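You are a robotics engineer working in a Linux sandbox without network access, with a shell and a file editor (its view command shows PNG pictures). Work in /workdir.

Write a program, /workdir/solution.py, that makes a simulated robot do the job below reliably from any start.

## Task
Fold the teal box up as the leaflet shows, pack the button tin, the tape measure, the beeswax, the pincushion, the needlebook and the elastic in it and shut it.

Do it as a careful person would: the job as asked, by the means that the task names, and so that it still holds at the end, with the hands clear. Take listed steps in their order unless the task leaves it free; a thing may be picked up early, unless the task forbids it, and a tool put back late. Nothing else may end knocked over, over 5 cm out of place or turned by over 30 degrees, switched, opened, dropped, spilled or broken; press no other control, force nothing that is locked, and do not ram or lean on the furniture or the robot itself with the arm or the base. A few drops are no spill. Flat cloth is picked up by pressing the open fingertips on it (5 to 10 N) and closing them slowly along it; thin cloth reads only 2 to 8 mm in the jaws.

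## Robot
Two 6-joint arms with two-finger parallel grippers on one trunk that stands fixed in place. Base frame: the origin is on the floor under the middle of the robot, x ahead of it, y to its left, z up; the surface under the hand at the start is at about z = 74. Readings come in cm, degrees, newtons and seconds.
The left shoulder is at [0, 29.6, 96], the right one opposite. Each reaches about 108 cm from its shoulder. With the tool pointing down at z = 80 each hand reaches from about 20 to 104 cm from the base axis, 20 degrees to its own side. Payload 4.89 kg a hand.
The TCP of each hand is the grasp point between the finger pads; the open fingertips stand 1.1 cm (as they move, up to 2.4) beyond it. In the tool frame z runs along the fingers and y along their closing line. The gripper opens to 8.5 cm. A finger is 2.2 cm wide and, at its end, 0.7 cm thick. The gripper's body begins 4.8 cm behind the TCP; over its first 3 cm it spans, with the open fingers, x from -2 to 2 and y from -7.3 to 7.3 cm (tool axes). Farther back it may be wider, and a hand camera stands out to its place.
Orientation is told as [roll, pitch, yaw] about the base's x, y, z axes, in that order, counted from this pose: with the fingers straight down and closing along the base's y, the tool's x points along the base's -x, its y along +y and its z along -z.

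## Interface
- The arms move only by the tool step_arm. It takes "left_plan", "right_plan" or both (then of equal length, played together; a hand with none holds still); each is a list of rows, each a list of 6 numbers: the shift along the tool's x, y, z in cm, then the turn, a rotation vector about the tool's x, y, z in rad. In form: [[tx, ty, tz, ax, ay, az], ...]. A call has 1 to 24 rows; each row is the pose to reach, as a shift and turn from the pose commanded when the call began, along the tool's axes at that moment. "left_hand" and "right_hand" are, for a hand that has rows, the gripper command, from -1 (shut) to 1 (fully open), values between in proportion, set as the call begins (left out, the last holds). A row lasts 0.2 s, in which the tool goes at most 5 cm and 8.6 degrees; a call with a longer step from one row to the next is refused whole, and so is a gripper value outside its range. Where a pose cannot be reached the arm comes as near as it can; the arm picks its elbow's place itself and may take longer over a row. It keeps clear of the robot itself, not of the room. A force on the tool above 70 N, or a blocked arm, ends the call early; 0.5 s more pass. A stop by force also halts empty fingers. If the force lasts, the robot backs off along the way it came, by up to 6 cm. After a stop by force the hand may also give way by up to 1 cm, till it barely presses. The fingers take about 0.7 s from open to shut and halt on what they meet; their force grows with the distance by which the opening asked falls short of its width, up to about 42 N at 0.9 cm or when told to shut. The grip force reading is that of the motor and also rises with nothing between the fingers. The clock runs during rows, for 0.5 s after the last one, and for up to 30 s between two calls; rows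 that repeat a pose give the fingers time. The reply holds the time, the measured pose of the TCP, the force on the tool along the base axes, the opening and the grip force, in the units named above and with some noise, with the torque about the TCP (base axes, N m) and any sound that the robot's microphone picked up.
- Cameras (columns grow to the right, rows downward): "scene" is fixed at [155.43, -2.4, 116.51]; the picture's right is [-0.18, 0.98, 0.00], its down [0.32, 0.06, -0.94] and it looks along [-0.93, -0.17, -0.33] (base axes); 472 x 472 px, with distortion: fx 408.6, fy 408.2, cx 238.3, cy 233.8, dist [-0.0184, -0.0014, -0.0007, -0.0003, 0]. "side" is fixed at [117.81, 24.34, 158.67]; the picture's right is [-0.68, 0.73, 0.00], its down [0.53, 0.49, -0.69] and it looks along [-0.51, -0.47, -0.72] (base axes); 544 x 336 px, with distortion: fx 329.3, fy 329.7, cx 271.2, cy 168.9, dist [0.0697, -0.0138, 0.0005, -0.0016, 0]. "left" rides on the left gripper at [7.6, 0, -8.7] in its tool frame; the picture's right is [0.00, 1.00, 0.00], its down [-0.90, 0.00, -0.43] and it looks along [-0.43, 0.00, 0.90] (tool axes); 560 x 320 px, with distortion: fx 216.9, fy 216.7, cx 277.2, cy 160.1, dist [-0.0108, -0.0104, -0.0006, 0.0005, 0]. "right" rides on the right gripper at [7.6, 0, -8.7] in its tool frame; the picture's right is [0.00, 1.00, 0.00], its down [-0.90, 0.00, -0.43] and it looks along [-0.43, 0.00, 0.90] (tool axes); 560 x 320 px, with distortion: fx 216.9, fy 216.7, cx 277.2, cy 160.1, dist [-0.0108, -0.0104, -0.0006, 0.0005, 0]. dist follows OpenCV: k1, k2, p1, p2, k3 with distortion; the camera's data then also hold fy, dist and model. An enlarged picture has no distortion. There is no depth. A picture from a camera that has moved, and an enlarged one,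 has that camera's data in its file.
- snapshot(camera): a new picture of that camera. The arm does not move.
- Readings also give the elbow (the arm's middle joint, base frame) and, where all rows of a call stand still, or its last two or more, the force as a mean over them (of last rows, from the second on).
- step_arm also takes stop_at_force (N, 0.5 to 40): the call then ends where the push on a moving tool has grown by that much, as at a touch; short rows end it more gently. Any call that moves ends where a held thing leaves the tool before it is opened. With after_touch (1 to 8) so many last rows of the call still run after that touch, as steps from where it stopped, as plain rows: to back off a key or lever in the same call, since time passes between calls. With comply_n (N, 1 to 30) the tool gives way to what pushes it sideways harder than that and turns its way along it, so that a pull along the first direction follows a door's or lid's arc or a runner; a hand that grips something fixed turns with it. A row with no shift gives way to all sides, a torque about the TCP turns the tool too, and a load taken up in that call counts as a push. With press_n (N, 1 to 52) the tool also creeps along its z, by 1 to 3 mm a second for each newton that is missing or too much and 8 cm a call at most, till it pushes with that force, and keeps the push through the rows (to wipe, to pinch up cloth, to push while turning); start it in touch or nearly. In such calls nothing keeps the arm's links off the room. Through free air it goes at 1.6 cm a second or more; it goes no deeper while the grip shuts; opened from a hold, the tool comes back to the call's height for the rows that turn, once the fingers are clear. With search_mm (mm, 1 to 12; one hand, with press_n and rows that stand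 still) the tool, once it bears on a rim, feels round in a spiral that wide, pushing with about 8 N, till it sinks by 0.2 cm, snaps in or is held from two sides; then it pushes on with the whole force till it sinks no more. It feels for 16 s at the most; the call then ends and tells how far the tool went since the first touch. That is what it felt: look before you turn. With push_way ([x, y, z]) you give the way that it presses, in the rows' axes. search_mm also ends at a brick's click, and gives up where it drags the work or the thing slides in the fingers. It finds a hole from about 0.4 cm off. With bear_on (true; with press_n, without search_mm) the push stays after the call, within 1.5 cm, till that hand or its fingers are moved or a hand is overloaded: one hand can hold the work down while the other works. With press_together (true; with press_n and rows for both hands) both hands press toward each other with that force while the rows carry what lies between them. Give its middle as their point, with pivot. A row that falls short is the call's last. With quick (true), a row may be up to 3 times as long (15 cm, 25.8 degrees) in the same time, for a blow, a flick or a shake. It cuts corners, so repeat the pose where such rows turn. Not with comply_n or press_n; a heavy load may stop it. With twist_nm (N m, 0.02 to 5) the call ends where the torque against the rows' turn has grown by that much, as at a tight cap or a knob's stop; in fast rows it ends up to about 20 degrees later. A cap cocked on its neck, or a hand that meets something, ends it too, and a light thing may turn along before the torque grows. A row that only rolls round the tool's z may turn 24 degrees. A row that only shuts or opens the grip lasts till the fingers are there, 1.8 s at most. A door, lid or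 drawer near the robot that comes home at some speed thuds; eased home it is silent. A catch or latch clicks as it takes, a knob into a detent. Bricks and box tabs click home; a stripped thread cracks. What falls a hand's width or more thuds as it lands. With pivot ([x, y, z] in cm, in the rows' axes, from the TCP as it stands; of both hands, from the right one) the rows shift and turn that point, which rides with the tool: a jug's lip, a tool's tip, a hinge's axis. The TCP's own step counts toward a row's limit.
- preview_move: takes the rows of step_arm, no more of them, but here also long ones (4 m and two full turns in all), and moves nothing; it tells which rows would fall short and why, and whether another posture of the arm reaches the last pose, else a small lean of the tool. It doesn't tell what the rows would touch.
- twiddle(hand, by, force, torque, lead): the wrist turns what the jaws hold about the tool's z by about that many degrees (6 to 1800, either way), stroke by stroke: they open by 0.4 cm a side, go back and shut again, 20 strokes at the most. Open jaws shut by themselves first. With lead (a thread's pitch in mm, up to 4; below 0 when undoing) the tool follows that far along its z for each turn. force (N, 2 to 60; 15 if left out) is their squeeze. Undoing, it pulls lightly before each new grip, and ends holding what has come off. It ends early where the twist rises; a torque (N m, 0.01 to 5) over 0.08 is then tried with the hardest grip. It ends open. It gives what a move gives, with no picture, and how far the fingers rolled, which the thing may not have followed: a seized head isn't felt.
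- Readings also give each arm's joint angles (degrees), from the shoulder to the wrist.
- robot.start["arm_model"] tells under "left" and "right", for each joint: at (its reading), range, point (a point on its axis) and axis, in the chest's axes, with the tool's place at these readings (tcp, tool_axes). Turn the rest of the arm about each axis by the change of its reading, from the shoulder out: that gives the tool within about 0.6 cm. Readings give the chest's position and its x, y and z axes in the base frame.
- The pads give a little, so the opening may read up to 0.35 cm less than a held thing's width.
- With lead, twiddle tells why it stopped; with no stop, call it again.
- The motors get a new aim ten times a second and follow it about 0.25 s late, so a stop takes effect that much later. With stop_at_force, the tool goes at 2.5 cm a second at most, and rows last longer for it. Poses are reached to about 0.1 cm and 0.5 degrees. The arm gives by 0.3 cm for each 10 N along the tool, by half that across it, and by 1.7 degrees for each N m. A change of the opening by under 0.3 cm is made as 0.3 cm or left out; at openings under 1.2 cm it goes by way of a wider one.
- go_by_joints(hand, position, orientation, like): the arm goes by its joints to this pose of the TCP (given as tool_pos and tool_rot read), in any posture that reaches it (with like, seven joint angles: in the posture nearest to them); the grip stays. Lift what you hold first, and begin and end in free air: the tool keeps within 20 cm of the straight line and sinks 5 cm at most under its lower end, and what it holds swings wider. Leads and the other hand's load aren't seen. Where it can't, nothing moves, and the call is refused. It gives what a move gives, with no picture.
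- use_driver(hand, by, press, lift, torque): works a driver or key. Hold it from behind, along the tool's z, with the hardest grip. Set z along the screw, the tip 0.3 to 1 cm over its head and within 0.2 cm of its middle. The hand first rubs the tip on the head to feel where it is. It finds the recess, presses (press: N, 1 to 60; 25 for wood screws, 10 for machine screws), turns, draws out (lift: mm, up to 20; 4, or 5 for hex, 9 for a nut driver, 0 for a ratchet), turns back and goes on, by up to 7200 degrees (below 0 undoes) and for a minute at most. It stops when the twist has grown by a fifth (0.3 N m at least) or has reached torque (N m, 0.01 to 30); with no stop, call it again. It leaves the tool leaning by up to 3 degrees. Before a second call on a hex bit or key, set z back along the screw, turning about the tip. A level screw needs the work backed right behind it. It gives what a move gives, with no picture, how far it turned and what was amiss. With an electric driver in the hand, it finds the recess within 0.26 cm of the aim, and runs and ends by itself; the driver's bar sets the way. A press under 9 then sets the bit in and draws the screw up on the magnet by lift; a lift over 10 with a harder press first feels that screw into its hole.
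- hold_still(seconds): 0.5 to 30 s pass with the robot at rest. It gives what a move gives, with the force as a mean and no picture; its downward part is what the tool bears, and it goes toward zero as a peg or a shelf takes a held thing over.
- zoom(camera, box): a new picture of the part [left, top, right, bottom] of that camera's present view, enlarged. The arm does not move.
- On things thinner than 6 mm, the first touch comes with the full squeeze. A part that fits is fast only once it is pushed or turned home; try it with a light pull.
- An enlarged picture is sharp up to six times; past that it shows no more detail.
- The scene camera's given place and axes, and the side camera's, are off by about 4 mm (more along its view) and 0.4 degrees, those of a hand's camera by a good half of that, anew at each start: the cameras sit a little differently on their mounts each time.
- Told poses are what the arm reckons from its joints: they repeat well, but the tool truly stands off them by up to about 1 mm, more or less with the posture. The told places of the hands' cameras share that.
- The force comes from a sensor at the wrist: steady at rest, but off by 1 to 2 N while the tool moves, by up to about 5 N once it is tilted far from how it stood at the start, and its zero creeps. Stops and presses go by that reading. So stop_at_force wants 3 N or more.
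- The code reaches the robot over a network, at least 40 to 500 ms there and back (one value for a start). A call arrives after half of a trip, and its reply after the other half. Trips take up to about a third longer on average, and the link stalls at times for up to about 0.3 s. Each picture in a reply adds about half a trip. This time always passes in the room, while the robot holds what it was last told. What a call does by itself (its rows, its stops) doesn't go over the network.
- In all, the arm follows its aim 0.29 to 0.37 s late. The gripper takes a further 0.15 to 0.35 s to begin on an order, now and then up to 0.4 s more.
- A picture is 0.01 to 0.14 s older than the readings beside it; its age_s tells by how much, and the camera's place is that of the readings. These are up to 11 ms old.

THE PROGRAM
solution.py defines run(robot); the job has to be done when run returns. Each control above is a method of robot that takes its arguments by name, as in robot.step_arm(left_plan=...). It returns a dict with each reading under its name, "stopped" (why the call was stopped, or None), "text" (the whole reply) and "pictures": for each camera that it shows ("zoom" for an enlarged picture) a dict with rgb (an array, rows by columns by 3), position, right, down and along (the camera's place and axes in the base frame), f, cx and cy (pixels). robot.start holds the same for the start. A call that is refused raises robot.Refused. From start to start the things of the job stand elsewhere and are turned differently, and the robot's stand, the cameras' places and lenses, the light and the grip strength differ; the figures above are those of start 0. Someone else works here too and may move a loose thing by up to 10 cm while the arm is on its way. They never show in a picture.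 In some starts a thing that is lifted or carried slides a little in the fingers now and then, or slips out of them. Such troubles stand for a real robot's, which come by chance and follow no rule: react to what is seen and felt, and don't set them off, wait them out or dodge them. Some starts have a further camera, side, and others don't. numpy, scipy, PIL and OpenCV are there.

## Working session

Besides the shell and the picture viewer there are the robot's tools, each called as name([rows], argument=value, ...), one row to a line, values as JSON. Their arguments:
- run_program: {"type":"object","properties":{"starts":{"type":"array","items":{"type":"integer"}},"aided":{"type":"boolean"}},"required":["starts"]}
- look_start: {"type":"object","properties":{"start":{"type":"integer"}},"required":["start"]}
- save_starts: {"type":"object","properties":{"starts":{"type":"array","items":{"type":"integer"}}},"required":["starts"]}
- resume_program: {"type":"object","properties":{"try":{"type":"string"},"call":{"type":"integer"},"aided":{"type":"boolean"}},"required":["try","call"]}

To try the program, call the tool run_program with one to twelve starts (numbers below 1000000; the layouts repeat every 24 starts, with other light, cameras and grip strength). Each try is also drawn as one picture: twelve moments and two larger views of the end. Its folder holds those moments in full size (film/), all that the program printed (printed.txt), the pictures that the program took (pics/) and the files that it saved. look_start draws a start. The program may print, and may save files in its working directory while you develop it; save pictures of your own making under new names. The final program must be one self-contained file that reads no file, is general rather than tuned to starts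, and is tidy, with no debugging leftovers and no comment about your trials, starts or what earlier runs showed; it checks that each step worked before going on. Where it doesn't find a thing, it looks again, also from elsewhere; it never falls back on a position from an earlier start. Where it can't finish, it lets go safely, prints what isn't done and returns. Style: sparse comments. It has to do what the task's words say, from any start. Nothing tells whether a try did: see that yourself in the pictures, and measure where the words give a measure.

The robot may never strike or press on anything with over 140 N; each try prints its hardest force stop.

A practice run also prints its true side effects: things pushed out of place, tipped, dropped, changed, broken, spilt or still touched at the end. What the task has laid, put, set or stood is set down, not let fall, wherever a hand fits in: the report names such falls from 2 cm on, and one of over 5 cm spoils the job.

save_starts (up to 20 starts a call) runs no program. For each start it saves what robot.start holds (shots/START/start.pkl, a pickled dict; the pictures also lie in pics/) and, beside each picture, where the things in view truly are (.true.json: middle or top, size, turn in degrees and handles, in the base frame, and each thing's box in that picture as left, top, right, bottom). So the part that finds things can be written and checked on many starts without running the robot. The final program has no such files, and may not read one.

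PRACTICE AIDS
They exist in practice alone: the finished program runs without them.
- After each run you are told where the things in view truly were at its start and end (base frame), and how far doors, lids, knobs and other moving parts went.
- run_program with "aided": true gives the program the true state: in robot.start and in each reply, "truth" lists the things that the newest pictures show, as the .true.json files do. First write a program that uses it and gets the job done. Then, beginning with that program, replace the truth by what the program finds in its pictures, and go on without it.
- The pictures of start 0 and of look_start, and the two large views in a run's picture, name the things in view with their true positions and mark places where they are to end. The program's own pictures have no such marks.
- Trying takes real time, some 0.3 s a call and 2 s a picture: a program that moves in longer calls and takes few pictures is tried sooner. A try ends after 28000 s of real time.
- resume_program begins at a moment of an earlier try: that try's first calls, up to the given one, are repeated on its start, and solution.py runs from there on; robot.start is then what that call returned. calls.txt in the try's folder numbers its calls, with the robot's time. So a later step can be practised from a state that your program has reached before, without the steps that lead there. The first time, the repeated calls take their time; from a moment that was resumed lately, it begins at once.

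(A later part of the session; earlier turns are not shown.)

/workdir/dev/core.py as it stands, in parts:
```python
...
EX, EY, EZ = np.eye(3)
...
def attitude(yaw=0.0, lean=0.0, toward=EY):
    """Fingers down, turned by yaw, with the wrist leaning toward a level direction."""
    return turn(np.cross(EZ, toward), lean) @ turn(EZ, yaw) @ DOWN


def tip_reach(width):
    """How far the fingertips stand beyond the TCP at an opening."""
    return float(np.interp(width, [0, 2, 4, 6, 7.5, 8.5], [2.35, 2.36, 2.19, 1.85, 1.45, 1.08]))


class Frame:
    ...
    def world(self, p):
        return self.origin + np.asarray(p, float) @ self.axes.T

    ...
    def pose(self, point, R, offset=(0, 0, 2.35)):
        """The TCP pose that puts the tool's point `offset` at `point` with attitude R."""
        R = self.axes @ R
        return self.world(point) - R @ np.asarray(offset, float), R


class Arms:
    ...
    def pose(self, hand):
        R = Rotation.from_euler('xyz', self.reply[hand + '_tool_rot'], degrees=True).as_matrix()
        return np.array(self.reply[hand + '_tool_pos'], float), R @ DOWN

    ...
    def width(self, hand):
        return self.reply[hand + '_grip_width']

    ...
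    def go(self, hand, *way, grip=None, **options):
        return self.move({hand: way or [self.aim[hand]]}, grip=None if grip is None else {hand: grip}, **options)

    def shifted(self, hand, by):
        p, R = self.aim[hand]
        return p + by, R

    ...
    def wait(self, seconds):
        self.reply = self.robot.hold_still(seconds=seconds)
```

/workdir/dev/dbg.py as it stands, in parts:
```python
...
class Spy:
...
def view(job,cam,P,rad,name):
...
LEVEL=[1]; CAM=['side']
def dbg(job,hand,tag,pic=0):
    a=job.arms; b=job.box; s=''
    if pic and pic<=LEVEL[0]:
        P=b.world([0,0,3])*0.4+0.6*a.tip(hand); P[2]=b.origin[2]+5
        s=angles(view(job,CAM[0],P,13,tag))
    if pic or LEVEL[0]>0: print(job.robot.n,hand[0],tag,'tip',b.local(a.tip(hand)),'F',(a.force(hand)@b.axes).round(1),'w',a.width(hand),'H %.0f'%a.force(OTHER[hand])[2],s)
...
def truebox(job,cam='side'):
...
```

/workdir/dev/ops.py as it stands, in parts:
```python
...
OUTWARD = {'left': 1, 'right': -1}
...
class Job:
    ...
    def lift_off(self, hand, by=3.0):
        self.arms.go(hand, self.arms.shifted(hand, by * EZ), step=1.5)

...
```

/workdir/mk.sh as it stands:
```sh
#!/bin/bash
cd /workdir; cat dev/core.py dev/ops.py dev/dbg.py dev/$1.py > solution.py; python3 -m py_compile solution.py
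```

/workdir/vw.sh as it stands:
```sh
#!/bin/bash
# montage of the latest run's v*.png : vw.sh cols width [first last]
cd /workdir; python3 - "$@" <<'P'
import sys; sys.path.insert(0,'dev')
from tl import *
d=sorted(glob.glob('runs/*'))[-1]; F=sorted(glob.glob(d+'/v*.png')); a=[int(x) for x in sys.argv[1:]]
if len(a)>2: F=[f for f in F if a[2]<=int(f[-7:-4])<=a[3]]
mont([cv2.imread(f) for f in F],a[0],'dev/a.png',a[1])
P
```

```bash
cd /workdir && ./vw.sh 3 544 95 112 && tail -40 runs/026_start14/printed.txt && tail -30 runs/026_start14/calls.txt | cut -c1-200; ls start0/pics
```

```text
42 r mat -0.05 tip [ -0.07 -16.41   0.07] F [-1.5 -0.1  3.1] w 0.0 H 33 
43 r preload -0.40 7.5 tip [ -0.11 -15.49   0.08] F [-2.9 -7.8  3.9] w 0.0 H 33 
44 r preload -0.62 11.7 tip [ -0.11 -15.44   0.06] F [ -2.5 -12.    3.8] w 0.0 H 33 
45 r arc tip [ -0.02 -12.79   4.7 ] F [-1.7 -6.1  3.6] w 0.0 H 33 
46 r back tip [ -0.05 -16.09   2.67] F [-0.3  0.4  0.3] w 0.0 H 33 
48 r fold tip [-0.01 -6.64  2.31] F [ -5.6 -11.3  16.4] w 0.0 H 32 N=148 P=86 NF=-31 PF=92 NB=-31 PB=90
49 r dwelt tip [-0.01 -6.43  1.98] F [-2.7 -4.9  8.6] w 0.0 H 32 
51 BOX [58.14 -6.94] -0.9 tilt 0 N=87 P=86 NF=-26 PF=92 NB=-26 PB=90
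55 r pinched tip [-4.75 -9.25  2.27] F [-0.7 -0.1  0.6] w 1.39 H 32 N=88 P=86 PF=92 NB=167 PB=90
60 r pinched tip [ 4.72 -9.28  2.34] F [-0.7 -0.4  0.1] w 1.39 H 32 N=88 P=86 NF=167 PF=92 NB=92 PB=90
62 BOX [58.14 -6.98] -0.8 tilt 0 N=88 P=86 NF=90 PF=92 NB=92 PB=90
65 l hold1 [-2.   1.6 11.5] tip [-3.21  3.53  0.72] F [-2.9  1.5 12.4] w 0.0 H 0 
67 l hold2 [-4.2 -0.6 36. ] tip [-3.21  3.53  0.7 ] F [-5.1 -0.8 36.9] w 0.0 H 0 
70 r mat -0.12 tip [21.14 -0.04  0.08] F [-0.3 -0.8  9.2] w 0.0 H 37 
71 r preload -0.40 6.8 tip [20.2  -0.08  0.09] F [ 6.6 -0.2  3. ] w 0.0 H 36 
72 r preload -0.66 12.1 tip [20.14 -0.07  0.07] F [11.9 -0.   0.6] w 0.0 H 37 
73 r arc tip [17.3  -0.1   5.05] F [ 5.9 -1.6  3.9] w 0.0 H 36 
74 r back tip [20.71 -0.05  2.76] F [-0.7 -0.2  0.1] w 0.0 H 37 
76 r fold tip [10.55 -0.01  1.83] F [ 2.3 -0.5  3. ] w 0.0 H 37 P=86 NF=94 PF=94 PB=90 FW=1 WT=148 IW=11
77 r dwelt tip [10.54 -0.01  1.81] F [ 2.  -0.1  2.9] w 0.0 H 37 
79 BOX [58.03 -6.96] -1.0 tilt 0 P=86 PF=92 NB=92 PB=90 WT=84 IW=3
81 r mat -0.05 tip [17.54 -0.01  0.08] F [-2.   0.3  3.3] w 0.0 H 37 
82 r preload -0.40 9.4 tip [15.21 -0.09  0.09] F [ 9.  -0.3  1.4] w 0.0 H 37 
83 r preload -0.53 15.8 tip [15.19 -0.11  0.11] F [15.4  0.2  0.3] w 0.0 H 38 
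84 r arc tip [12.32 -0.13  4.8 ] F [ 4.7 -0.9  2.2] w 0.0 H 37 
85 r back tip [15.78 -0.08  2.72] F [-0.6 -0.4  0.1] w 0.0 H 37 
87 r free tip [17.15 -0.04 11.09] F [-0.5 -0.5  0. ] w 0.0 H 36 P=86 PF=92 NB=92 PB=90 FW=28 WT=85 IW=3
90 r wall tip [ 5.17 -0.08  6.52] F [ 2.5 -0.4  0.1] w 8.12 H 37 P=86 NF=92 PF=98 PB=90 FW=87 WT=80 IW=3
93 r narrow tip [ 7.03 -0.09  5.9 ] F [ 0.6 -0.1 -0.8] w 4.85 H 37 P=86 NF=90 PF=94 PB=90 FW=86 WT=80 IW=3
95 r lean15 tip [ 6.43 -0.05  4.89] F [2.  1.  0.8] w 4.85 H 37 P=88 NF=94 PF=99 PB=90 FW=89 WT=85 IW=5
97 r lean0 tip [ 6.42 -0.04  4.3 ] F [ 1.6 -1.2  2.8] w 4.85 H 37 P=92 NF=93 PF=98 PB=90 FW=90 WT=96 IW=8
99 r down tip [ 6.4  -0.03  3.5 ] F [ 0.2 -1.7  8.4] w 5.02 H 37 P=92 NF=92 PF=96 PB=90 FW=90 WT=93 IW=21
 ! 100 ['stopped in row 3 (right hand): the held thing left the tool; the commanded pose is now the measured one']
101 r pinch 3.7 gf 3 tip [ 7.01 -0.04  2.6 ] F [ 1.5 -0.6  1.7] w 3.83 H 37 P=92 NF=90 PF=91 PB=90 FW=88 WT=97 IW=37
 ! 102 ['stopped in row 3 (right hand): the held thing left the tool; the commanded pose is now the measured one']
103 r pinch 2.7 gf 4 tip [ 7.49 -0.01  2.13] F [-2.6 -1.   2.2] w 2.81 H 37 P=91 NF=90 PF=90 PB=90 FW=89 WT=98 IW=53
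105 r pinch 1.8 gf 10 tip [ 7.79 -0.    2.13] F [-7.8 -2.1  5.1] w 2.15 H 36 P=91 NF=90 PF=90 PB=90 FW=89 WT=98 IW=62
107 r pinch 1.3 gf 20 tip [7.81 0.01 2.12] F [-11.8  -2.6   6.3] w 2.15 H 36 P=91 NF=90 PF=90 PB=90 FW=89 WT=97 IW=62
109 r pinch 0.9 gf 20 tip [7.91 0.05 2.12] F [-14.4  -2.6   6.7] w 2.11 H 38 P=91 NF=90 PF=90 PB=90 FW=89 WT=97 IW=63
112 BOX [58.14 -6.99] -0.8 tilt 0 P=86 NF=88 PF=88 PB=90 FW=51 WT=79 IW=33
83 174.1 s step_arm
84 177.7 s step_arm
85 179.6 s step_arm
86 180.9 s step_arm
87 181.0 s zoom
88 185.9 s step_arm
89 188.6 s step_arm
90 188.7 s zoom
91 190.0 s step_arm
92 191.3 s step_arm
93 191.4 s zoom
94 193.1 s step_arm
95 193.2 s zoom
96 194.6 s step_arm
97 194.6 s zoom
98 196.0 s step_arm
99 196.1 s zoom
100 198.0 s step_arm
101 198.1 s zoom
102 199.0 s step_arm
103 199.1 s zoom
104 200.7 s step_arm
105 200.8 s zoom
106 202.3 s step_arm
107 202.4 s zoom
108 203.9 s step_arm
109 204.0 s zoom
110 207.2 s step_arm
111 208.9 s step_arm
112 208.9 s snapshot
000_left.json
000_left.png
000_right.json
000_right.png
000_scene.json
000_scene.png
000_side.json
000_side.png
```

View /workdir/dev/a.png

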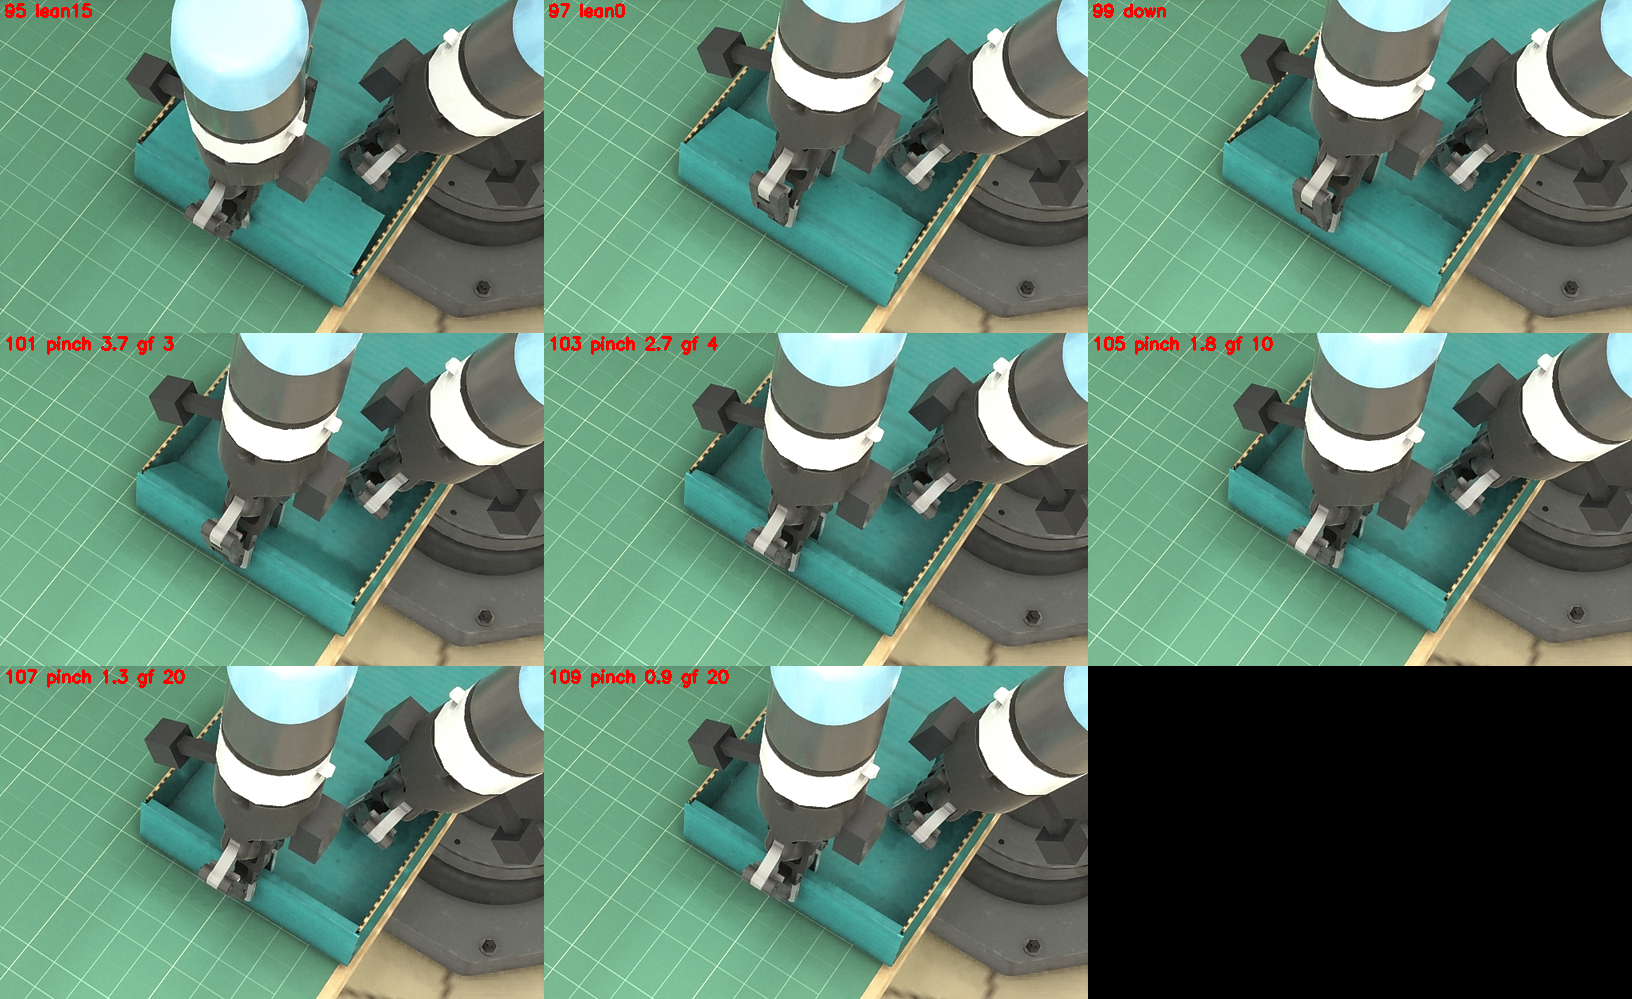

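```bash
cd /workdir && cat > dev/x3.py <<'E'
def run(robot):
    job=Job(Spy(robot,103)); arms=job.arms; LEVEL[0]=1
    job.box=box=Frame([58.03,-6.96,74.07],-1.0); hand='right'
    yaw = -90 * OUTWARD[hand]
    outward = attitude(yaw).T @ EX
    def at(x, z, width, lean=0.0):
        return box.pose([x, 0, z], attitude(yaw, lean, EX), outward * width / 2 + [0, 0, tip_reach(width)])
    def d(t): dbg(job,hand,t+' gf %.0f'%arms.reply[hand+'_gripper_force'],1)
    arms.go(hand, at(8.85,1.1,2.8), step=0.4); d('low')
    arms.go(hand, at(8.8,1.2,2.0), grip=1.8, rest=3); d('1.8')
    arms.go(hand, at(8.8,1.5,1.5), grip=1.0, rest=3); d('1.0')
    arms.go(hand, at(8.8,1.7,1.1), grip=0.0, rest=3); d('0')
    arms.go(hand, at(8.8,1.4,1.0), rest=1); d('dn')
    arms.go(hand, grip=3.5, rest=3); d('open')
    job.lift_off(hand,7); truebox(job)
    view(job,'side',box.world([5,0,3]),10,'end')
E
./mk.sh x3
```

```text
(no output)
```

resume_program(try="runs/026_start14", call=103, aided=true)

```text
start 14: the program ran to its end; ended at 212 s after 16 calls; force stops 0; side effects: kit box is still touched; picture: runs/027_start14/film.png
truly, at the start (base frame, cm): teal box middle [64.0, -13.4, 74.3], turned 78.0 degrees; button tin middle [102.0, -31.0, 75.9], turned -180.0 degrees; teal box inside top [63.9, -13.4, 74.4], turned 78.0 degrees; tape measure middle [93.0, -22.0, 75.8], turned -180.0 degrees; beeswax middle [102.0, -13.0, 75.8], turned -180.0 degrees; pincushion middle [93.0, -31.0, 75.9], turned -180.0 degrees; needlebook middle [102.0, -22.0, 75.8], turned -176.0 degrees; elastic middle [93.0, -13.0, 75.8], turned 177.0 degrees; helicopter leaflet middle [48.0, -48.9, 87.3], turned 0.0 degrees; lower rotor middle [62.5, -62.3, 74.7], turned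 0.0 degrees; teal box right back ear middle [55.5, 0.9, 74.3], turned to 0.0 degrees (shut 90.0, open 0.0); helicopter frame middle [56.5, -68.5, 75.8], turned 0.0 degrees; teal box left side middle [61.5, -25.5, 74.3], turned to 0.0 degrees (shut 90.0, open 0.0); teal box right lid wing middle [44.4, 2.2, 74.3], turned to 0.0 degrees (shut 90.0, open 0.0); teal box right side middle [66.6, -1.4, 74.3], turned to 0.0 degrees (shut 90.0, open 0.0); teal box left back ear middle [50.5, -23.1, 74.3], turned to 0.0 degrees (shut 90.0, open 0.0)
truly, at the end (base frame, cm): teal box middle [58.2, -7.0, 74.3], turned 89.0 degrees; button tin middle [102.0, -31.0, 75.9], turned -180.0 degrees; teal box inside top [58.0, -7.0, 74.4], turned 89.0 degrees; tape measure middle [93.0, -22.0, 75.8], turned -180.0 degrees; beeswax middle [102.0, -13.0, 75.8], turned -180.0 degrees; pincushion middle [93.0, -31.0, 75.9], turned -180.0 degrees; needlebook middle [102.0, -22.0, 75.8], turned -176.0 degrees; elastic middle [93.0, -13.0, 75.8], turned 177.0 degrees; teal box inner wall middle [67.3, -7.1, 79.7], turned to 34.3 degrees (shut 90.0, open 0.0); teal box right back ear middle [50.0, 0.0, 77.1], turned to 90.4 degrees (shut 90.0, open 0.0); teal box right side middle [58.3, 2.9, 76.9], turned to 86.2 degrees (shut 90.0, open 0.0); teal box wall top middle [70.0, -7.1, 78.7], turned to 78.3 degrees (shut 90.0, open 0.0); teal box front wall middle [68.6, -7.1, 76.3], turned to 50.9 degrees (shut 90.0, open 0.0); teal box back wall middle [46.9, -6.8, 74.3], turned to 0.0 degrees (shut 90.0, open 0.0); teal box left front ear middle [66.5, -13.9, 77.0], turned to 88.5 degrees (shut 90.0, open 0.0); teal box right front ear middle [66.7, -0.2, 77.1], turned to 87.5 degrees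 (shut 90.0, open 0.0)
truly, parts that move: teal box right back ear turns from 90 (shut) to 0 (open) degrees: 0 at the start, 0 to 90.5 on the way, 90.4 at the end; teal box left side turns from 90 (shut) to 0 (open) degrees: 0 at the start, 0 to 154 on the way, 87.5 at the end; teal box right lid wing turns from 90 (shut) to 0 (open) degrees: 0 at the start, 0 to 0 on the way, 0 at the end; teal box right side turns from 90 (shut) to 0 (open) degrees: 0 at the start, 0 to 91.5 on the way, 86.2 at the end; teal box left back ear turns from 90 (shut) to 0 (open) degrees: 0 at the start, -55.3 to 167.4 on the way, 92.1 at the end; teal box back wall turns from 90 (shut) to 0 (open) degrees: 0 at the start, 0 to 0 on the way, 0 at the end; teal box front wall turns from 90 (shut) to 0 (open) degrees: -0 at the start, -0 to 89.8 on the way, 50.9 at the end; teal box right front ear turns from 90 (shut) to 0 (open) degrees: 92.3 at the start, 87.5 to 98.8 on the way, 87.5 at the end
 ! 104 ['stopped in row 3 (right hand): the held thing left the tool; the commanded pose is now the measured one']
106 r low gf 4 tip [ 7.45 -0.    1.21] F [ 2.  -0.4  1.8] w 2.84 H 37 P=91 NF=90 PF=90 PB=90 FW=89 WT=98 IW=58
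108 r 1.8 gf 20 tip [ 7.61 -0.03  1.21] F [-2.9 -1.1  2.1] w 2.48 H 36 P=91 NF=90 PF=90 PB=90 FW=89 WT=97 IW=63
110 r 1.0 gf 19 tip [7.68 0.   1.18] F [-9. -1. -3.] w 2.44 H 36 P=91 NF=90 PF=90 PB=90 FW=89 WT=96 IW=64
112 r 0 gf 19 tip [7.76 0.04 1.2 ] F [-9.9  0.9 -6.9] w 2.44 H 36 P=91 NF=90 PF=90 PB=90 FW=89 WT=95 IW=65
114 r dn gf 19 tip [7.8  0.04 1.2 ] F [-12.   -0.4  -0.4] w 2.44 H 38 P=91 NF=90 PF=90 PB=90 FW=89 WT=95 IW=66
116 r open gf 1 tip [7.79 0.03 1.22] F [-2.  -1.2  0.5] w 3.56 H 38 P=91 NF=90 PF=90 PB=90 FW=89 WT=97 IW=56
118 BOX [58.23 -6.99] -0.6 tilt 0 P=86 NF=88 PF=88 PB=90 FW=51 WT=78 IW=34
```

```bash
cd /workdir && cat > dev/x3.py <<'E'
def run(robot):
    job=Job(Spy(robot,110)); arms=job.arms; LEVEL[0]=1
    job.box=box=Frame([58.03,-6.96,74.07],-1.0); hand='right'
    yaw = -90 * OUTWARD[hand]
    outward = attitude(yaw).T @ EX
    def at(x, z, width, lean=0.0):
        return box.pose([x, 0, z], attitude(yaw, lean, EX), outward * width / 2 + [0, 0, tip_reach(width)])
    def d(t): dbg(job,hand,t+' gf %.0f'%arms.reply[hand+'_gripper_force'],1)
    arms.go(hand, at(8.9,1.2,2.2,6), grip=0.0, swing=2, rest=1); d('l6')
    arms.go(hand, at(8.9,1.2,2.0,12), swing=2, rest=1); d('l12')
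    arms.go(hand, at(8.9,1.2,1.5,12), swing=2, rest=1); d('l12')
    arms.go(hand, at(9.0,1.3,1.2,8), swing=2, rest=1); d('l8')
    arms.go(hand, at(9.0,1.3,1.0,0), swing=2, rest=1); d('l0')
    arms.go(hand, grip=3.5, rest=3); d('open')
    job.lift_off(hand,7); truebox(job)
    view(job,'side',box.world([5,0,3]),10,'end')
E
./mk.sh x3
```

```text
(no output)
```

resume_program(try="runs/027_start14", call=110, aided=true)

```text
start 14: the program ran to its end; ended at 218 s after 16 calls; force stops 0; side effects: kit box is still touched; picture: runs/028_start14/film.png
truly, at the start (base frame, cm): teal box middle [64.0, -13.4, 74.3], turned 78.0 degrees; button tin middle [102.0, -31.0, 75.9], turned -180.0 degrees; teal box inside top [63.9, -13.4, 74.4], turned 78.0 degrees; tape measure middle [93.0, -22.0, 75.8], turned -180.0 degrees; beeswax middle [102.0, -13.0, 75.8], turned -180.0 degrees; pincushion middle [93.0, -31.0, 75.9], turned -180.0 degrees; needlebook middle [102.0, -22.0, 75.8], turned -176.0 degrees; elastic middle [93.0, -13.0, 75.8], turned 177.0 degrees; helicopter leaflet middle [48.0, -48.9, 87.3], turned 0.0 degrees; lower rotor middle [62.5, -62.3, 74.7], turned 0.0 degrees; teal box right back ear middle [55.5, 0.9, 74.3], turned to 0.0 degrees (shut 90.0, open 0.0); helicopter frame middle [56.5, -68.5, 75.8], turned 0.0 degrees; teal box left side middle [61.5, -25.5, 74.3], turned to 0.0 degrees (shut 90.0, open 0.0); teal box right lid wing middle [44.4, 2.2, 74.3], turned to 0.0 degrees (shut 90.0, open 0.0); teal box right side middle [66.6, -1.4, 74.3], turned to 0.0 degrees (shut 90.0, open 0.0); teal box left back ear middle [50.5, -23.1, 74.3], turned to 0.0 degrees (shut 90.0, open 0.0)
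truly, at the end (base frame, cm): teal box middle [58.4, -7.0, 74.3], turned 90.0 degrees; button tin middle [102.0, -31.0, 75.9], turned -180.0 degrees; teal box inside top [58.2, -7.0, 74.4], turned 90.0 degrees; tape measure middle [93.0, -22.0, 75.8], turned -180.0 degrees; beeswax middle [102.0, -13.0, 75.8], turned -180.0 degrees; pincushion middle [93.0, -31.0, 75.9], turned -180.0 degrees; needlebook middle [102.0, -22.0, 75.8], turned -176.0 degrees; elastic middle [93.0, -13.0, 75.8], turned 177.0 degrees; teal box inner wall middle [67.5, -7.0, 79.6], turned to 35.8 degrees (shut 90.0, open 0.0); teal box right back ear middle [50.2, 0.0, 77.1], turned to 90.4 degrees (shut 90.0, open 0.0); teal box right side middle [58.5, 2.9, 76.9], turned to 86.2 degrees (shut 90.0, open 0.0); teal box wall top middle [70.2, -7.0, 78.7], turned to 77.2 degrees (shut 90.0, open 0.0); teal box front wall middle [68.8, -7.0, 76.3], turned to 50.9 degrees (shut 90.0, open 0.0); teal box back wall middle [47.1, -6.9, 74.3], turned to 0.0 degrees (shut 90.0, open 0.0); teal box left front ear middle [66.8, -13.8, 77.0], turned to 88.2 degrees (shut 90.0, open 0.0); teal box right front ear middle [66.9, -0.1, 77.1], turned to 87.8 degrees (shut 90.0, open 0.0)
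truly, parts that move: teal box right back ear turns from 90 (shut) to 0 (open) degrees: 0 at the start, 0 to 90.4 on the way, 90.4 at the end; teal box left side turns from 90 (shut) to 0 (open) degrees: 0 at the start, 0 to 90.2 on the way, 88 at the end; teal box right lid wing turns from 90 (shut) to 0 (open) degrees: 0 at the start, 0 to 0 on the way, 0 at the end; teal box right side turns from 90 (shut) to 0 (open) degrees: 0 at the start, 0 to 91.4 on the way, 86.2 at the end; teal box left back ear turns from 90 (shut) to 0 (open) degrees: 0 at the start, 0 to 92.1 on the way, 92.1 at the end; teal box wall top turns from 90 (shut) to 0 (open) degrees: 98 at the start, 77.2 to 98 on the way, 77.2 at the end; teal box inner wall turns from 90 (shut) to 0 (open) degrees: 53.2 at the start, 35.8 to 68.5 on the way, 35.8 at the end; teal box front wall turns from 90 (shut) to 0 (open) degrees: 88.7 at the start, 50.9 to 89.1 on the way, 50.9 at the end
113 r l6 gf 18 tip [7.76 0.04 1.31] F [-8.7 -0.1 -3.8] w 2.38 H 36 N=90 P=91 NB=92 PB=90 FW=89 WT=96 IW=65
115 r l12 gf 20 tip [7.84 0.01 1.45] F [-11.1   0.3  -2.7] w 2.31 H 38 N=90 P=91 NB=92 PB=90 FW=89 WT=95 IW=66
117 r l12 gf 20 tip [7.94 0.07 1.44] F [-14.6   1.   -1.9] w 2.28 H 37 N=90 P=91 NB=92 PB=90 FW=89 WT=94 IW=66
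119 r l8 gf 19 tip [8.04 0.1  1.5 ] F [-17.3   1.6   0.8] w 2.28 H 37 N=90 P=91 NB=92 PB=90 FW=89 WT=94 IW=67
121 r l0 gf 18 tip [8.14 0.1  1.64] F [-19.4  -0.    5.3] w 2.24 H 36 N=90 P=91 NB=92 PB=90 FW=89 WT=93 IW=68
123 r open gf 0 tip [8.05 0.1  1.73] F [-1.3 -1.   1.2] w 3.56 H 37 N=90 P=91 NB=92 PB=90 FW=89 WT=97 IW=54
125 BOX [58.44 -6.96] -0.4 tilt 0 P=86 PF=88 NB=92 PB=90 FW=51 WT=77 IW=36
```

```bash
cd /workdir && cat > dev/x3.py <<'E'
def run(robot):
    job=Job(Spy(robot,121)); arms=job.arms; LEVEL[0]=1
    job.box=box=Frame([58.44,-6.96,74.07],-0.5); hand='right'
    r=robot.snapshot(camera='left'); cv2.imwrite('v120.png',r['pictures']['left']['rgb'][:,:,::-1])
    r=robot.snapshot(camera='right'); cv2.imwrite('v121.png',r['pictures']['right']['rgb'][:,:,::-1])
    view(job,'left',box.world([6.5,-5,1]),3.5,'L')
    view(job,'right',box.world([6.5,-5,1]),3.0,'R')
    print([ (t['name'],t.get('now'),t['centre'],t.get('pivot')) for t in r['truth'] if 'wall' in t['name']])
E
./mk.sh x3
```

```text
(no output)
```

resume_program(try="runs/028_start14", call=121, aided=true)

```text
start 14: the program ran to its end; ended at 215 s after 6 calls; force stops 0; side effects: kit box is still touched; kit box front is still touched; kit box inner is still touched; picture: runs/029_start14/film.png
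truly, at the start (base frame, cm): teal box middle [64.0, -13.4, 74.3], turned 78.0 degrees; button tin middle [102.0, -31.0, 75.9], turned -180.0 degrees; teal box inside top [63.9, -13.4, 74.4], turned 78.0 degrees; tape measure middle [93.0, -22.0, 75.8], turned -180.0 degrees; beeswax middle [102.0, -13.0, 75.8], turned -180.0 degrees; pincushion middle [93.0, -31.0, 75.9], turned -180.0 degrees; needlebook middle [102.0, -22.0, 75.8], turned -176.0 degrees; elastic middle [93.0, -13.0, 75.8], turned 177.0 degrees; helicopter leaflet middle [48.0, -48.9, 87.3], turned 0.0 degrees; lower rotor middle [62.5, -62.3, 74.7], turned 0.0 degrees; teal box right back ear middle [55.5, 0.9, 74.3], turned to 0.0 degrees (shut 90.0, open 0.0); helicopter frame middle [56.5, -68.5, 75.8], turned 0.0 degrees; teal box left side middle [61.5, -25.5, 74.3], turned to 0.0 degrees (shut 90.0, open 0.0); teal box right lid wing middle [44.4, 2.2, 74.3], turned to 0.0 degrees (shut 90.0, open 0.0); teal box right side middle [66.6, -1.4, 74.3], turned to 0.0 degrees (shut 90.0, open 0.0); teal box left back ear middle [50.5, -23.1, 74.3], turned to 0.0 degrees (shut 90.0, open 0.0)
truly, at the end (base frame, cm): teal box middle [58.4, -7.0, 74.3], turned 90.0 degrees; button tin middle [102.0, -31.0, 75.9], turned -180.0 degrees; teal box inside top [58.3, -7.0, 74.4], turned 90.0 degrees; tape measure middle [93.0, -22.0, 75.8], turned -180.0 degrees; beeswax middle [102.0, -13.0, 75.8], turned -180.0 degrees; pincushion middle [93.0, -31.0, 75.9], turned -180.0 degrees; needlebook middle [102.0, -22.0, 75.8], turned -176.0 degrees; elastic middle [93.0, -13.0, 75.8], turned 177.0 degrees; teal box inner wall middle [65.6, -7.0, 77.1], turned to 69.1 degrees (shut 90.0, open 0.0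); teal box front wall middle [67.1, -7.0, 76.9], turned to 88.9 degrees (shut 90.0, open 0.0); teal box wall top middle [66.8, -7.0, 79.6], turned to 92.5 degrees (shut 90.0, open 0.0); teal box right back ear middle [50.2, -0.3, 76.9], turned to 90.4 degrees (shut 90.0, open 0.0); teal box right side middle [58.5, 2.6, 76.9], turned to 91.3 degrees (shut 90.0, open 0.0); teal box back wall middle [47.1, -6.9, 74.3], turned to 0.0 degrees (shut 90.0, open 0.0); teal box left back ear middle [50.2, -13.6, 76.9], turned to 92.1 degrees (shut 90.0, open 0.0); teal box left side middle [58.4, -16.6, 76.9], turned to 90.2 degrees (shut 90.0, open 0.0)
truly, parts that move: teal box right back ear turns from 90 (shut) to 0 (open) degrees: 0 at the start, 0 to 90.4 on the way, 90.4 at the end; teal box left side turns from 90 (shut) to 0 (open) degrees: 0 at the start, 0 to 90.2 on the way, 90.2 at the end; teal box right lid wing turns from 90 (shut) to 0 (open) degrees: 0 at the start, 0 to 0 on the way, 0 at the end; teal box right side turns from 90 (shut) to 0 (open) degrees: 0 at the start, 0 to 91.4 on the way, 91.3 at the end; teal box left back ear turns from 90 (shut) to 0 (open) degrees: 0 at the start, 0 to 92.1 on the way, 92.1 at the end; teal box inner wall turns from 90 (shut) to 0 (open) degrees: 64 at the start, 64 to 69.1 on the way, 69.1 at the end; teal box front wall turns from 90 (shut) to 0 (open) degrees: 88.9 at the start, 88.9 to 88.9 on the way, 88.9 at the end; teal box wall top turns from 90 (shut) to 0 (open) degrees: 96.1 at the start, 92.5 to 96.1 on the way, 92.5 at the end
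[('teal box inner wall', 68.6, [65.6, -7.0, 77.1], [66.5, -7.0, 79.5]), ('teal box front wall', 88.9, [67.1, -7.0, 76.9], [67.1, -7.0, 74.3]), ('teal box wall top', 92.8, [66.8, -7.0, 79.6], [67.2, -7.0, 79.6]), ('teal box back wall', 0.0, [47.1, -6.9, 74.3], [49.8, -6.9, 74.3])]
```

```bash
cd /workdir && ./vw.sh 2 800
```

```text
(no output)
```

View /workdir/dev/a.png

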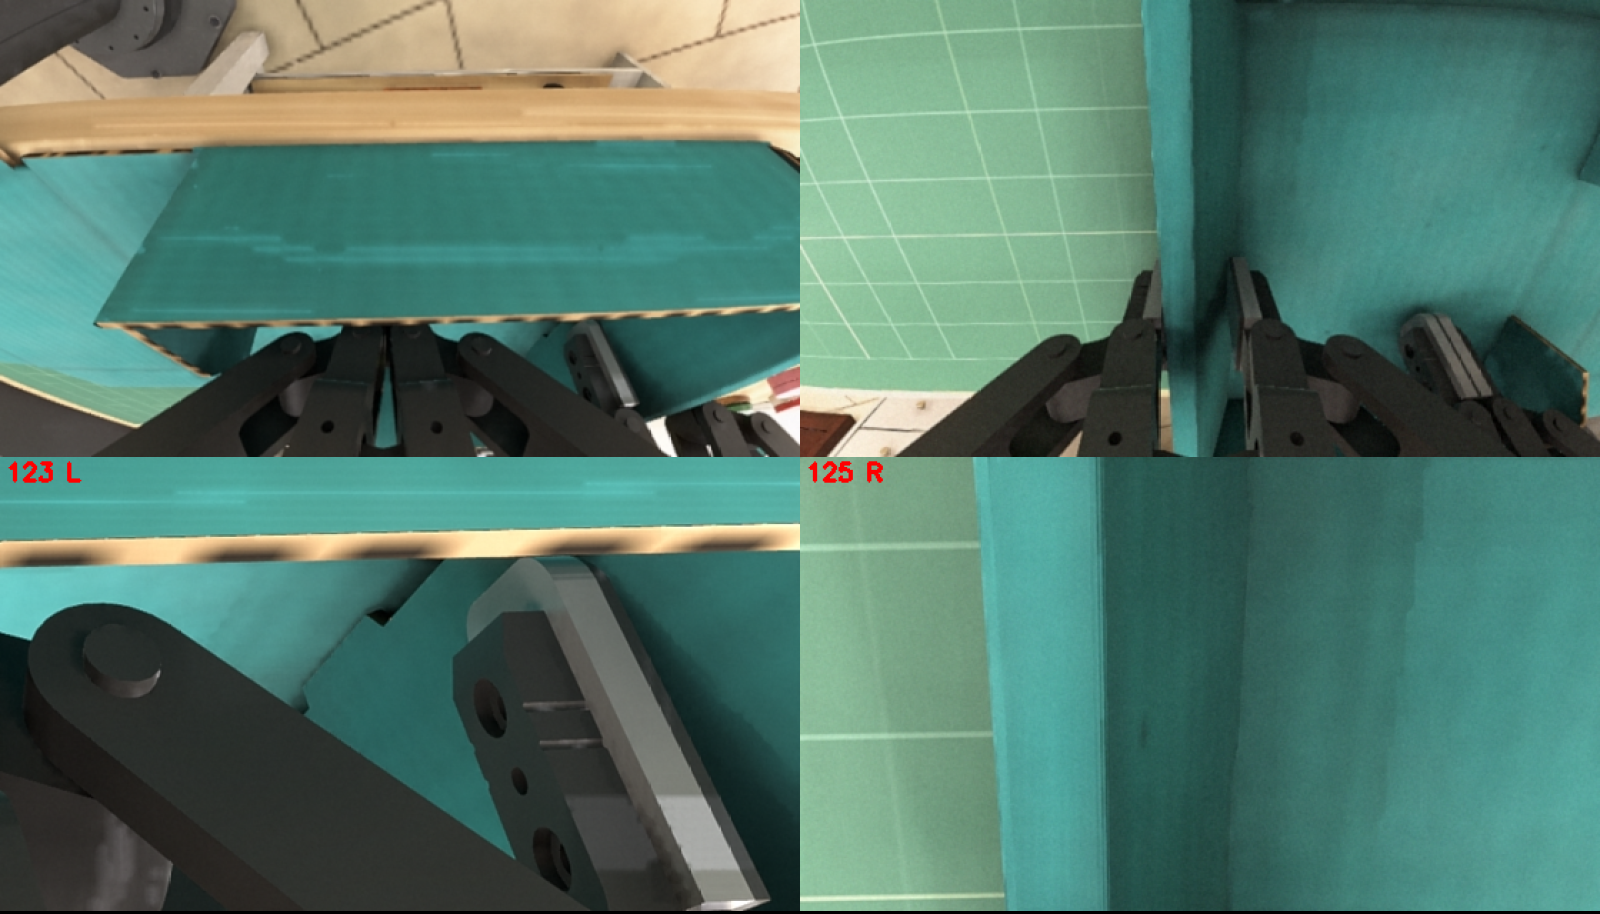

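```bash
cd /workdir
cat > dev/x3.py <<'E'
def run(robot):
    job=Job(Spy(robot,121)); arms=job.arms; LEVEL[0]=1
    job.box=box=Frame([58.44,-6.96,74.07],-0.5); hand='right'
    def d(t): dbg(job,hand,t+' gf %.0f'%arms.reply[hand+'_gripper_force'],1)
    print('left gf',arms.reply['left_gripper_force'])
    arms.wait(6); d('waited')
    for i in range(3):
        arms.go(hand, arms.shifted(hand,np.array([0,0,-0.5])), step=0.4, grip=3.2, rest=3); 
        arms.go(hand, arms.shifted(hand,np.array([0.7,0,0])), step=0.4, grip=0.0, rest=3); d('out')
        arms.go(hand, arms.shifted(hand,np.array([0,0,0.7])), step=0.3, rest=3); d('up')
        if arms.width(hand)<1.2: break
    arms.go(hand, grip=3.5, rest=3); d('open')
    job.lift_off(hand,7); truebox(job)
    view(job,'side',box.world([5,0,3]),10,'end')
E
./mk.sh x3
```

```text
(no output)
```

resume_program(try="runs/028_start14", call=121, aided=true)

```text
start 14: the program ran to its end; ended at 241 s after 23 calls; force stops 1, the hardest at 70 N; side effects: kit box is still touched; picture: runs/030_start14/film.png
truly, at the start (base frame, cm): teal box middle [64.0, -13.4, 74.3], turned 78.0 degrees; button tin middle [102.0, -31.0, 75.9], turned -180.0 degrees; teal box inside top [63.9, -13.4, 74.4], turned 78.0 degrees; tape measure middle [93.0, -22.0, 75.8], turned -180.0 degrees; beeswax middle [102.0, -13.0, 75.8], turned -180.0 degrees; pincushion middle [93.0, -31.0, 75.9], turned -180.0 degrees; needlebook middle [102.0, -22.0, 75.8], turned -176.0 degrees; elastic middle [93.0, -13.0, 75.8], turned 177.0 degrees; helicopter leaflet middle [48.0, -48.9, 87.3], turned 0.0 degrees; lower rotor middle [62.5, -62.3, 74.7], turned 0.0 degrees; teal box right back ear middle [55.5,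 0.9, 74.3], turned to 0.0 degrees (shut 90.0, open 0.0); helicopter frame middle [56.5, -68.5, 75.8], turned 0.0 degrees; teal box left side middle [61.5, -25.5, 74.3], turned to 0.0 degrees (shut 90.0, open 0.0); teal box right lid wing middle [44.4, 2.2, 74.3], turned to 0.0 degrees (shut 90.0, open 0.0); teal box right side middle [66.6, -1.4, 74.3], turned to 0.0 degrees (shut 90.0, open 0.0); teal box left back ear middle [50.5, -23.1, 74.3], turned to 0.0 degrees (shut 90.0, open 0.0)
truly, at the end (base frame, cm): teal box middle [60.1, -7.0, 74.3], turned 90.0 degrees; button tin middle [102.0, -31.0, 75.9], turned -180.0 degrees; teal box inside top [59.9, -7.0, 74.4], turned 90.0 degrees; tape measure middle [93.0, -22.0, 75.8], turned -180.0 degrees; beeswax middle [102.0, -13.0, 75.8], turned -180.0 degrees; pincushion middle [93.0, -31.0, 75.9], turned -180.0 degrees; needlebook middle [102.0, -22.0, 75.8], turned -176.0 degrees; elastic middle [93.0, -13.0, 75.8], turned 177.0 degrees; teal box right back ear middle [51.5, -0.3, 76.9], turned to 84.6 degrees (shut 90.0, open 0.0); teal box wall top middle [68.5, -7.0, 79.6], turned to 82.5 degrees (shut 90.0, open 0.0); teal box right side middle [60.1, 2.6, 76.9], turned to 89.9 degrees (shut 90.0, open 0.0); teal box back wall middle [48.8, -7.0, 74.3], turned to 0.0 degrees (shut 90.0, open 0.0); teal box inner wall middle [67.5, -7.0, 77.1], turned to 83.8 degrees (shut 90.0, open 0.0); teal box front wall middle [68.8, -7.0, 76.9], turned to 88.7 degrees (shut 90.0, open 0.0); teal box right front ear middle [68.5, -0.3, 76.9], turned to 89.5 degrees (shut 90.0, open 0.0); teal box left back ear middle [51.9, -13.7, 76.9], turned to 91.8 degrees (shut 90.0, open 0.0)
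truly, parts that move: teal box right back ear turns from 90 (shut) to 0 (open) degrees: 0 at the start, 0 to 90.4 on the way, 84.6 at the end; teal box left side turns from 90 (shut) to 0 (open) degrees: 0 at the start, 0 to 90.2 on the way, 90 at the end; teal box right lid wing turns from 90 (shut) to 0 (open) degrees: 0 at the start, 0 to 0 on the way, 0 at the end; teal box right side turns from 90 (shut) to 0 (open) degrees: 0 at the start, 0 to 91.3 on the way, 89.9 at the end; teal box left back ear turns from 90 (shut) to 0 (open) degrees: 0 at the start, 0 to 92.1 on the way, 91.8 at the end; teal box inner wall turns from 90 (shut) to 0 (open) degrees: 68.5 at the start, 59.7 to 84.3 on the way, 83.8 at the end; teal box front wall turns from 90 (shut) to 0 (open) degrees: 88.9 at the start, 88.7 to 88.9 on the way, 88.7 at the end; teal box wall top turns from 90 (shut) to 0 (open) degrees: 93 at the start, 82.2 to 95.7 on the way, 82.5 at the end
left gf 11.4
124 r waited gf 17 tip [7.82 0.03 1.66] F [-16.4   0.8   4.9] w 2.15 H 36 N=90 P=91 NB=92 PB=90 FW=89 WT=90 IW=72
 ! 126 ['stopped in row 3 (left hand): the force on the tool passed its limit at 70 N (the readings are from after the stop); the commanded pose is now the measured one']
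127 r out gf 20 tip [ 8.21 -0.14  1.31] F [ 0.3 -1.5  2.9] w 2.11 H 4 N=90 P=91 NB=92 PB=90 FW=89 WT=85 IW=80
129 r up gf 21 tip [ 8.18 -0.15  1.81] F [ 2.  -2.6 -2.8] w 2.05 H 8 N=90 P=91 NB=92 PB=90 FW=89 WT=84 IW=82 BW=2
132 r out gf 21 tip [ 8.73 -0.03  1.39] F [-3.3 -0.7  1.2] w 2.31 H 4 N=90 P=90 NB=92 PB=90 FW=89 WT=92 IW=69
134 r up gf 21 tip [ 8.81 -0.06  2.01] F [-0.2 -1.1 -2.7] w 2.01 H 8 N=90 P=90 NB=92 PB=90 FW=89 WT=84 IW=82 BW=2
137 r out gf 21 tip [ 9.45 -0.01  1.6 ] F [-2.9 -0.   0.4] w 2.21 H 5 N=90 P=90 NB=92 PB=86 FW=89 WT=90 IW=72
139 r up gf 21 tip [ 9.54 -0.04  2.21] F [-0.6 -1.2 -2.5] w 1.91 H 8 N=90 P=90 NB=92 PB=86 FW=89 WT=82 IW=84 BW=2
141 r open gf 0 tip [ 9.53 -0.03  2.26] F [-0.6 -0.5  0.1] w 3.46 H 5 N=90 P=90 NB=92 PB=85 FW=89 WT=82 IW=84
143 BOX [60.12 -7.02] 0.0 tilt 0 N=90 P=90 NB=92 PB=85 FW=89 WT=82 IW=84
```

```bash
cd /workdir
cat > solution.py <<'E'
def run(robot):
    r=robot.step_arm(left_plan=[[0]*6]*8,right_plan=[[0]*6]*8,left_hand=-1,right_hand=-1)
    print('GF',r['left_gripper_force'],r['right_gripper_force'],r['left_grip_width'],sorted(robot.start['pictures']))
E
```

```text
(no output)
```

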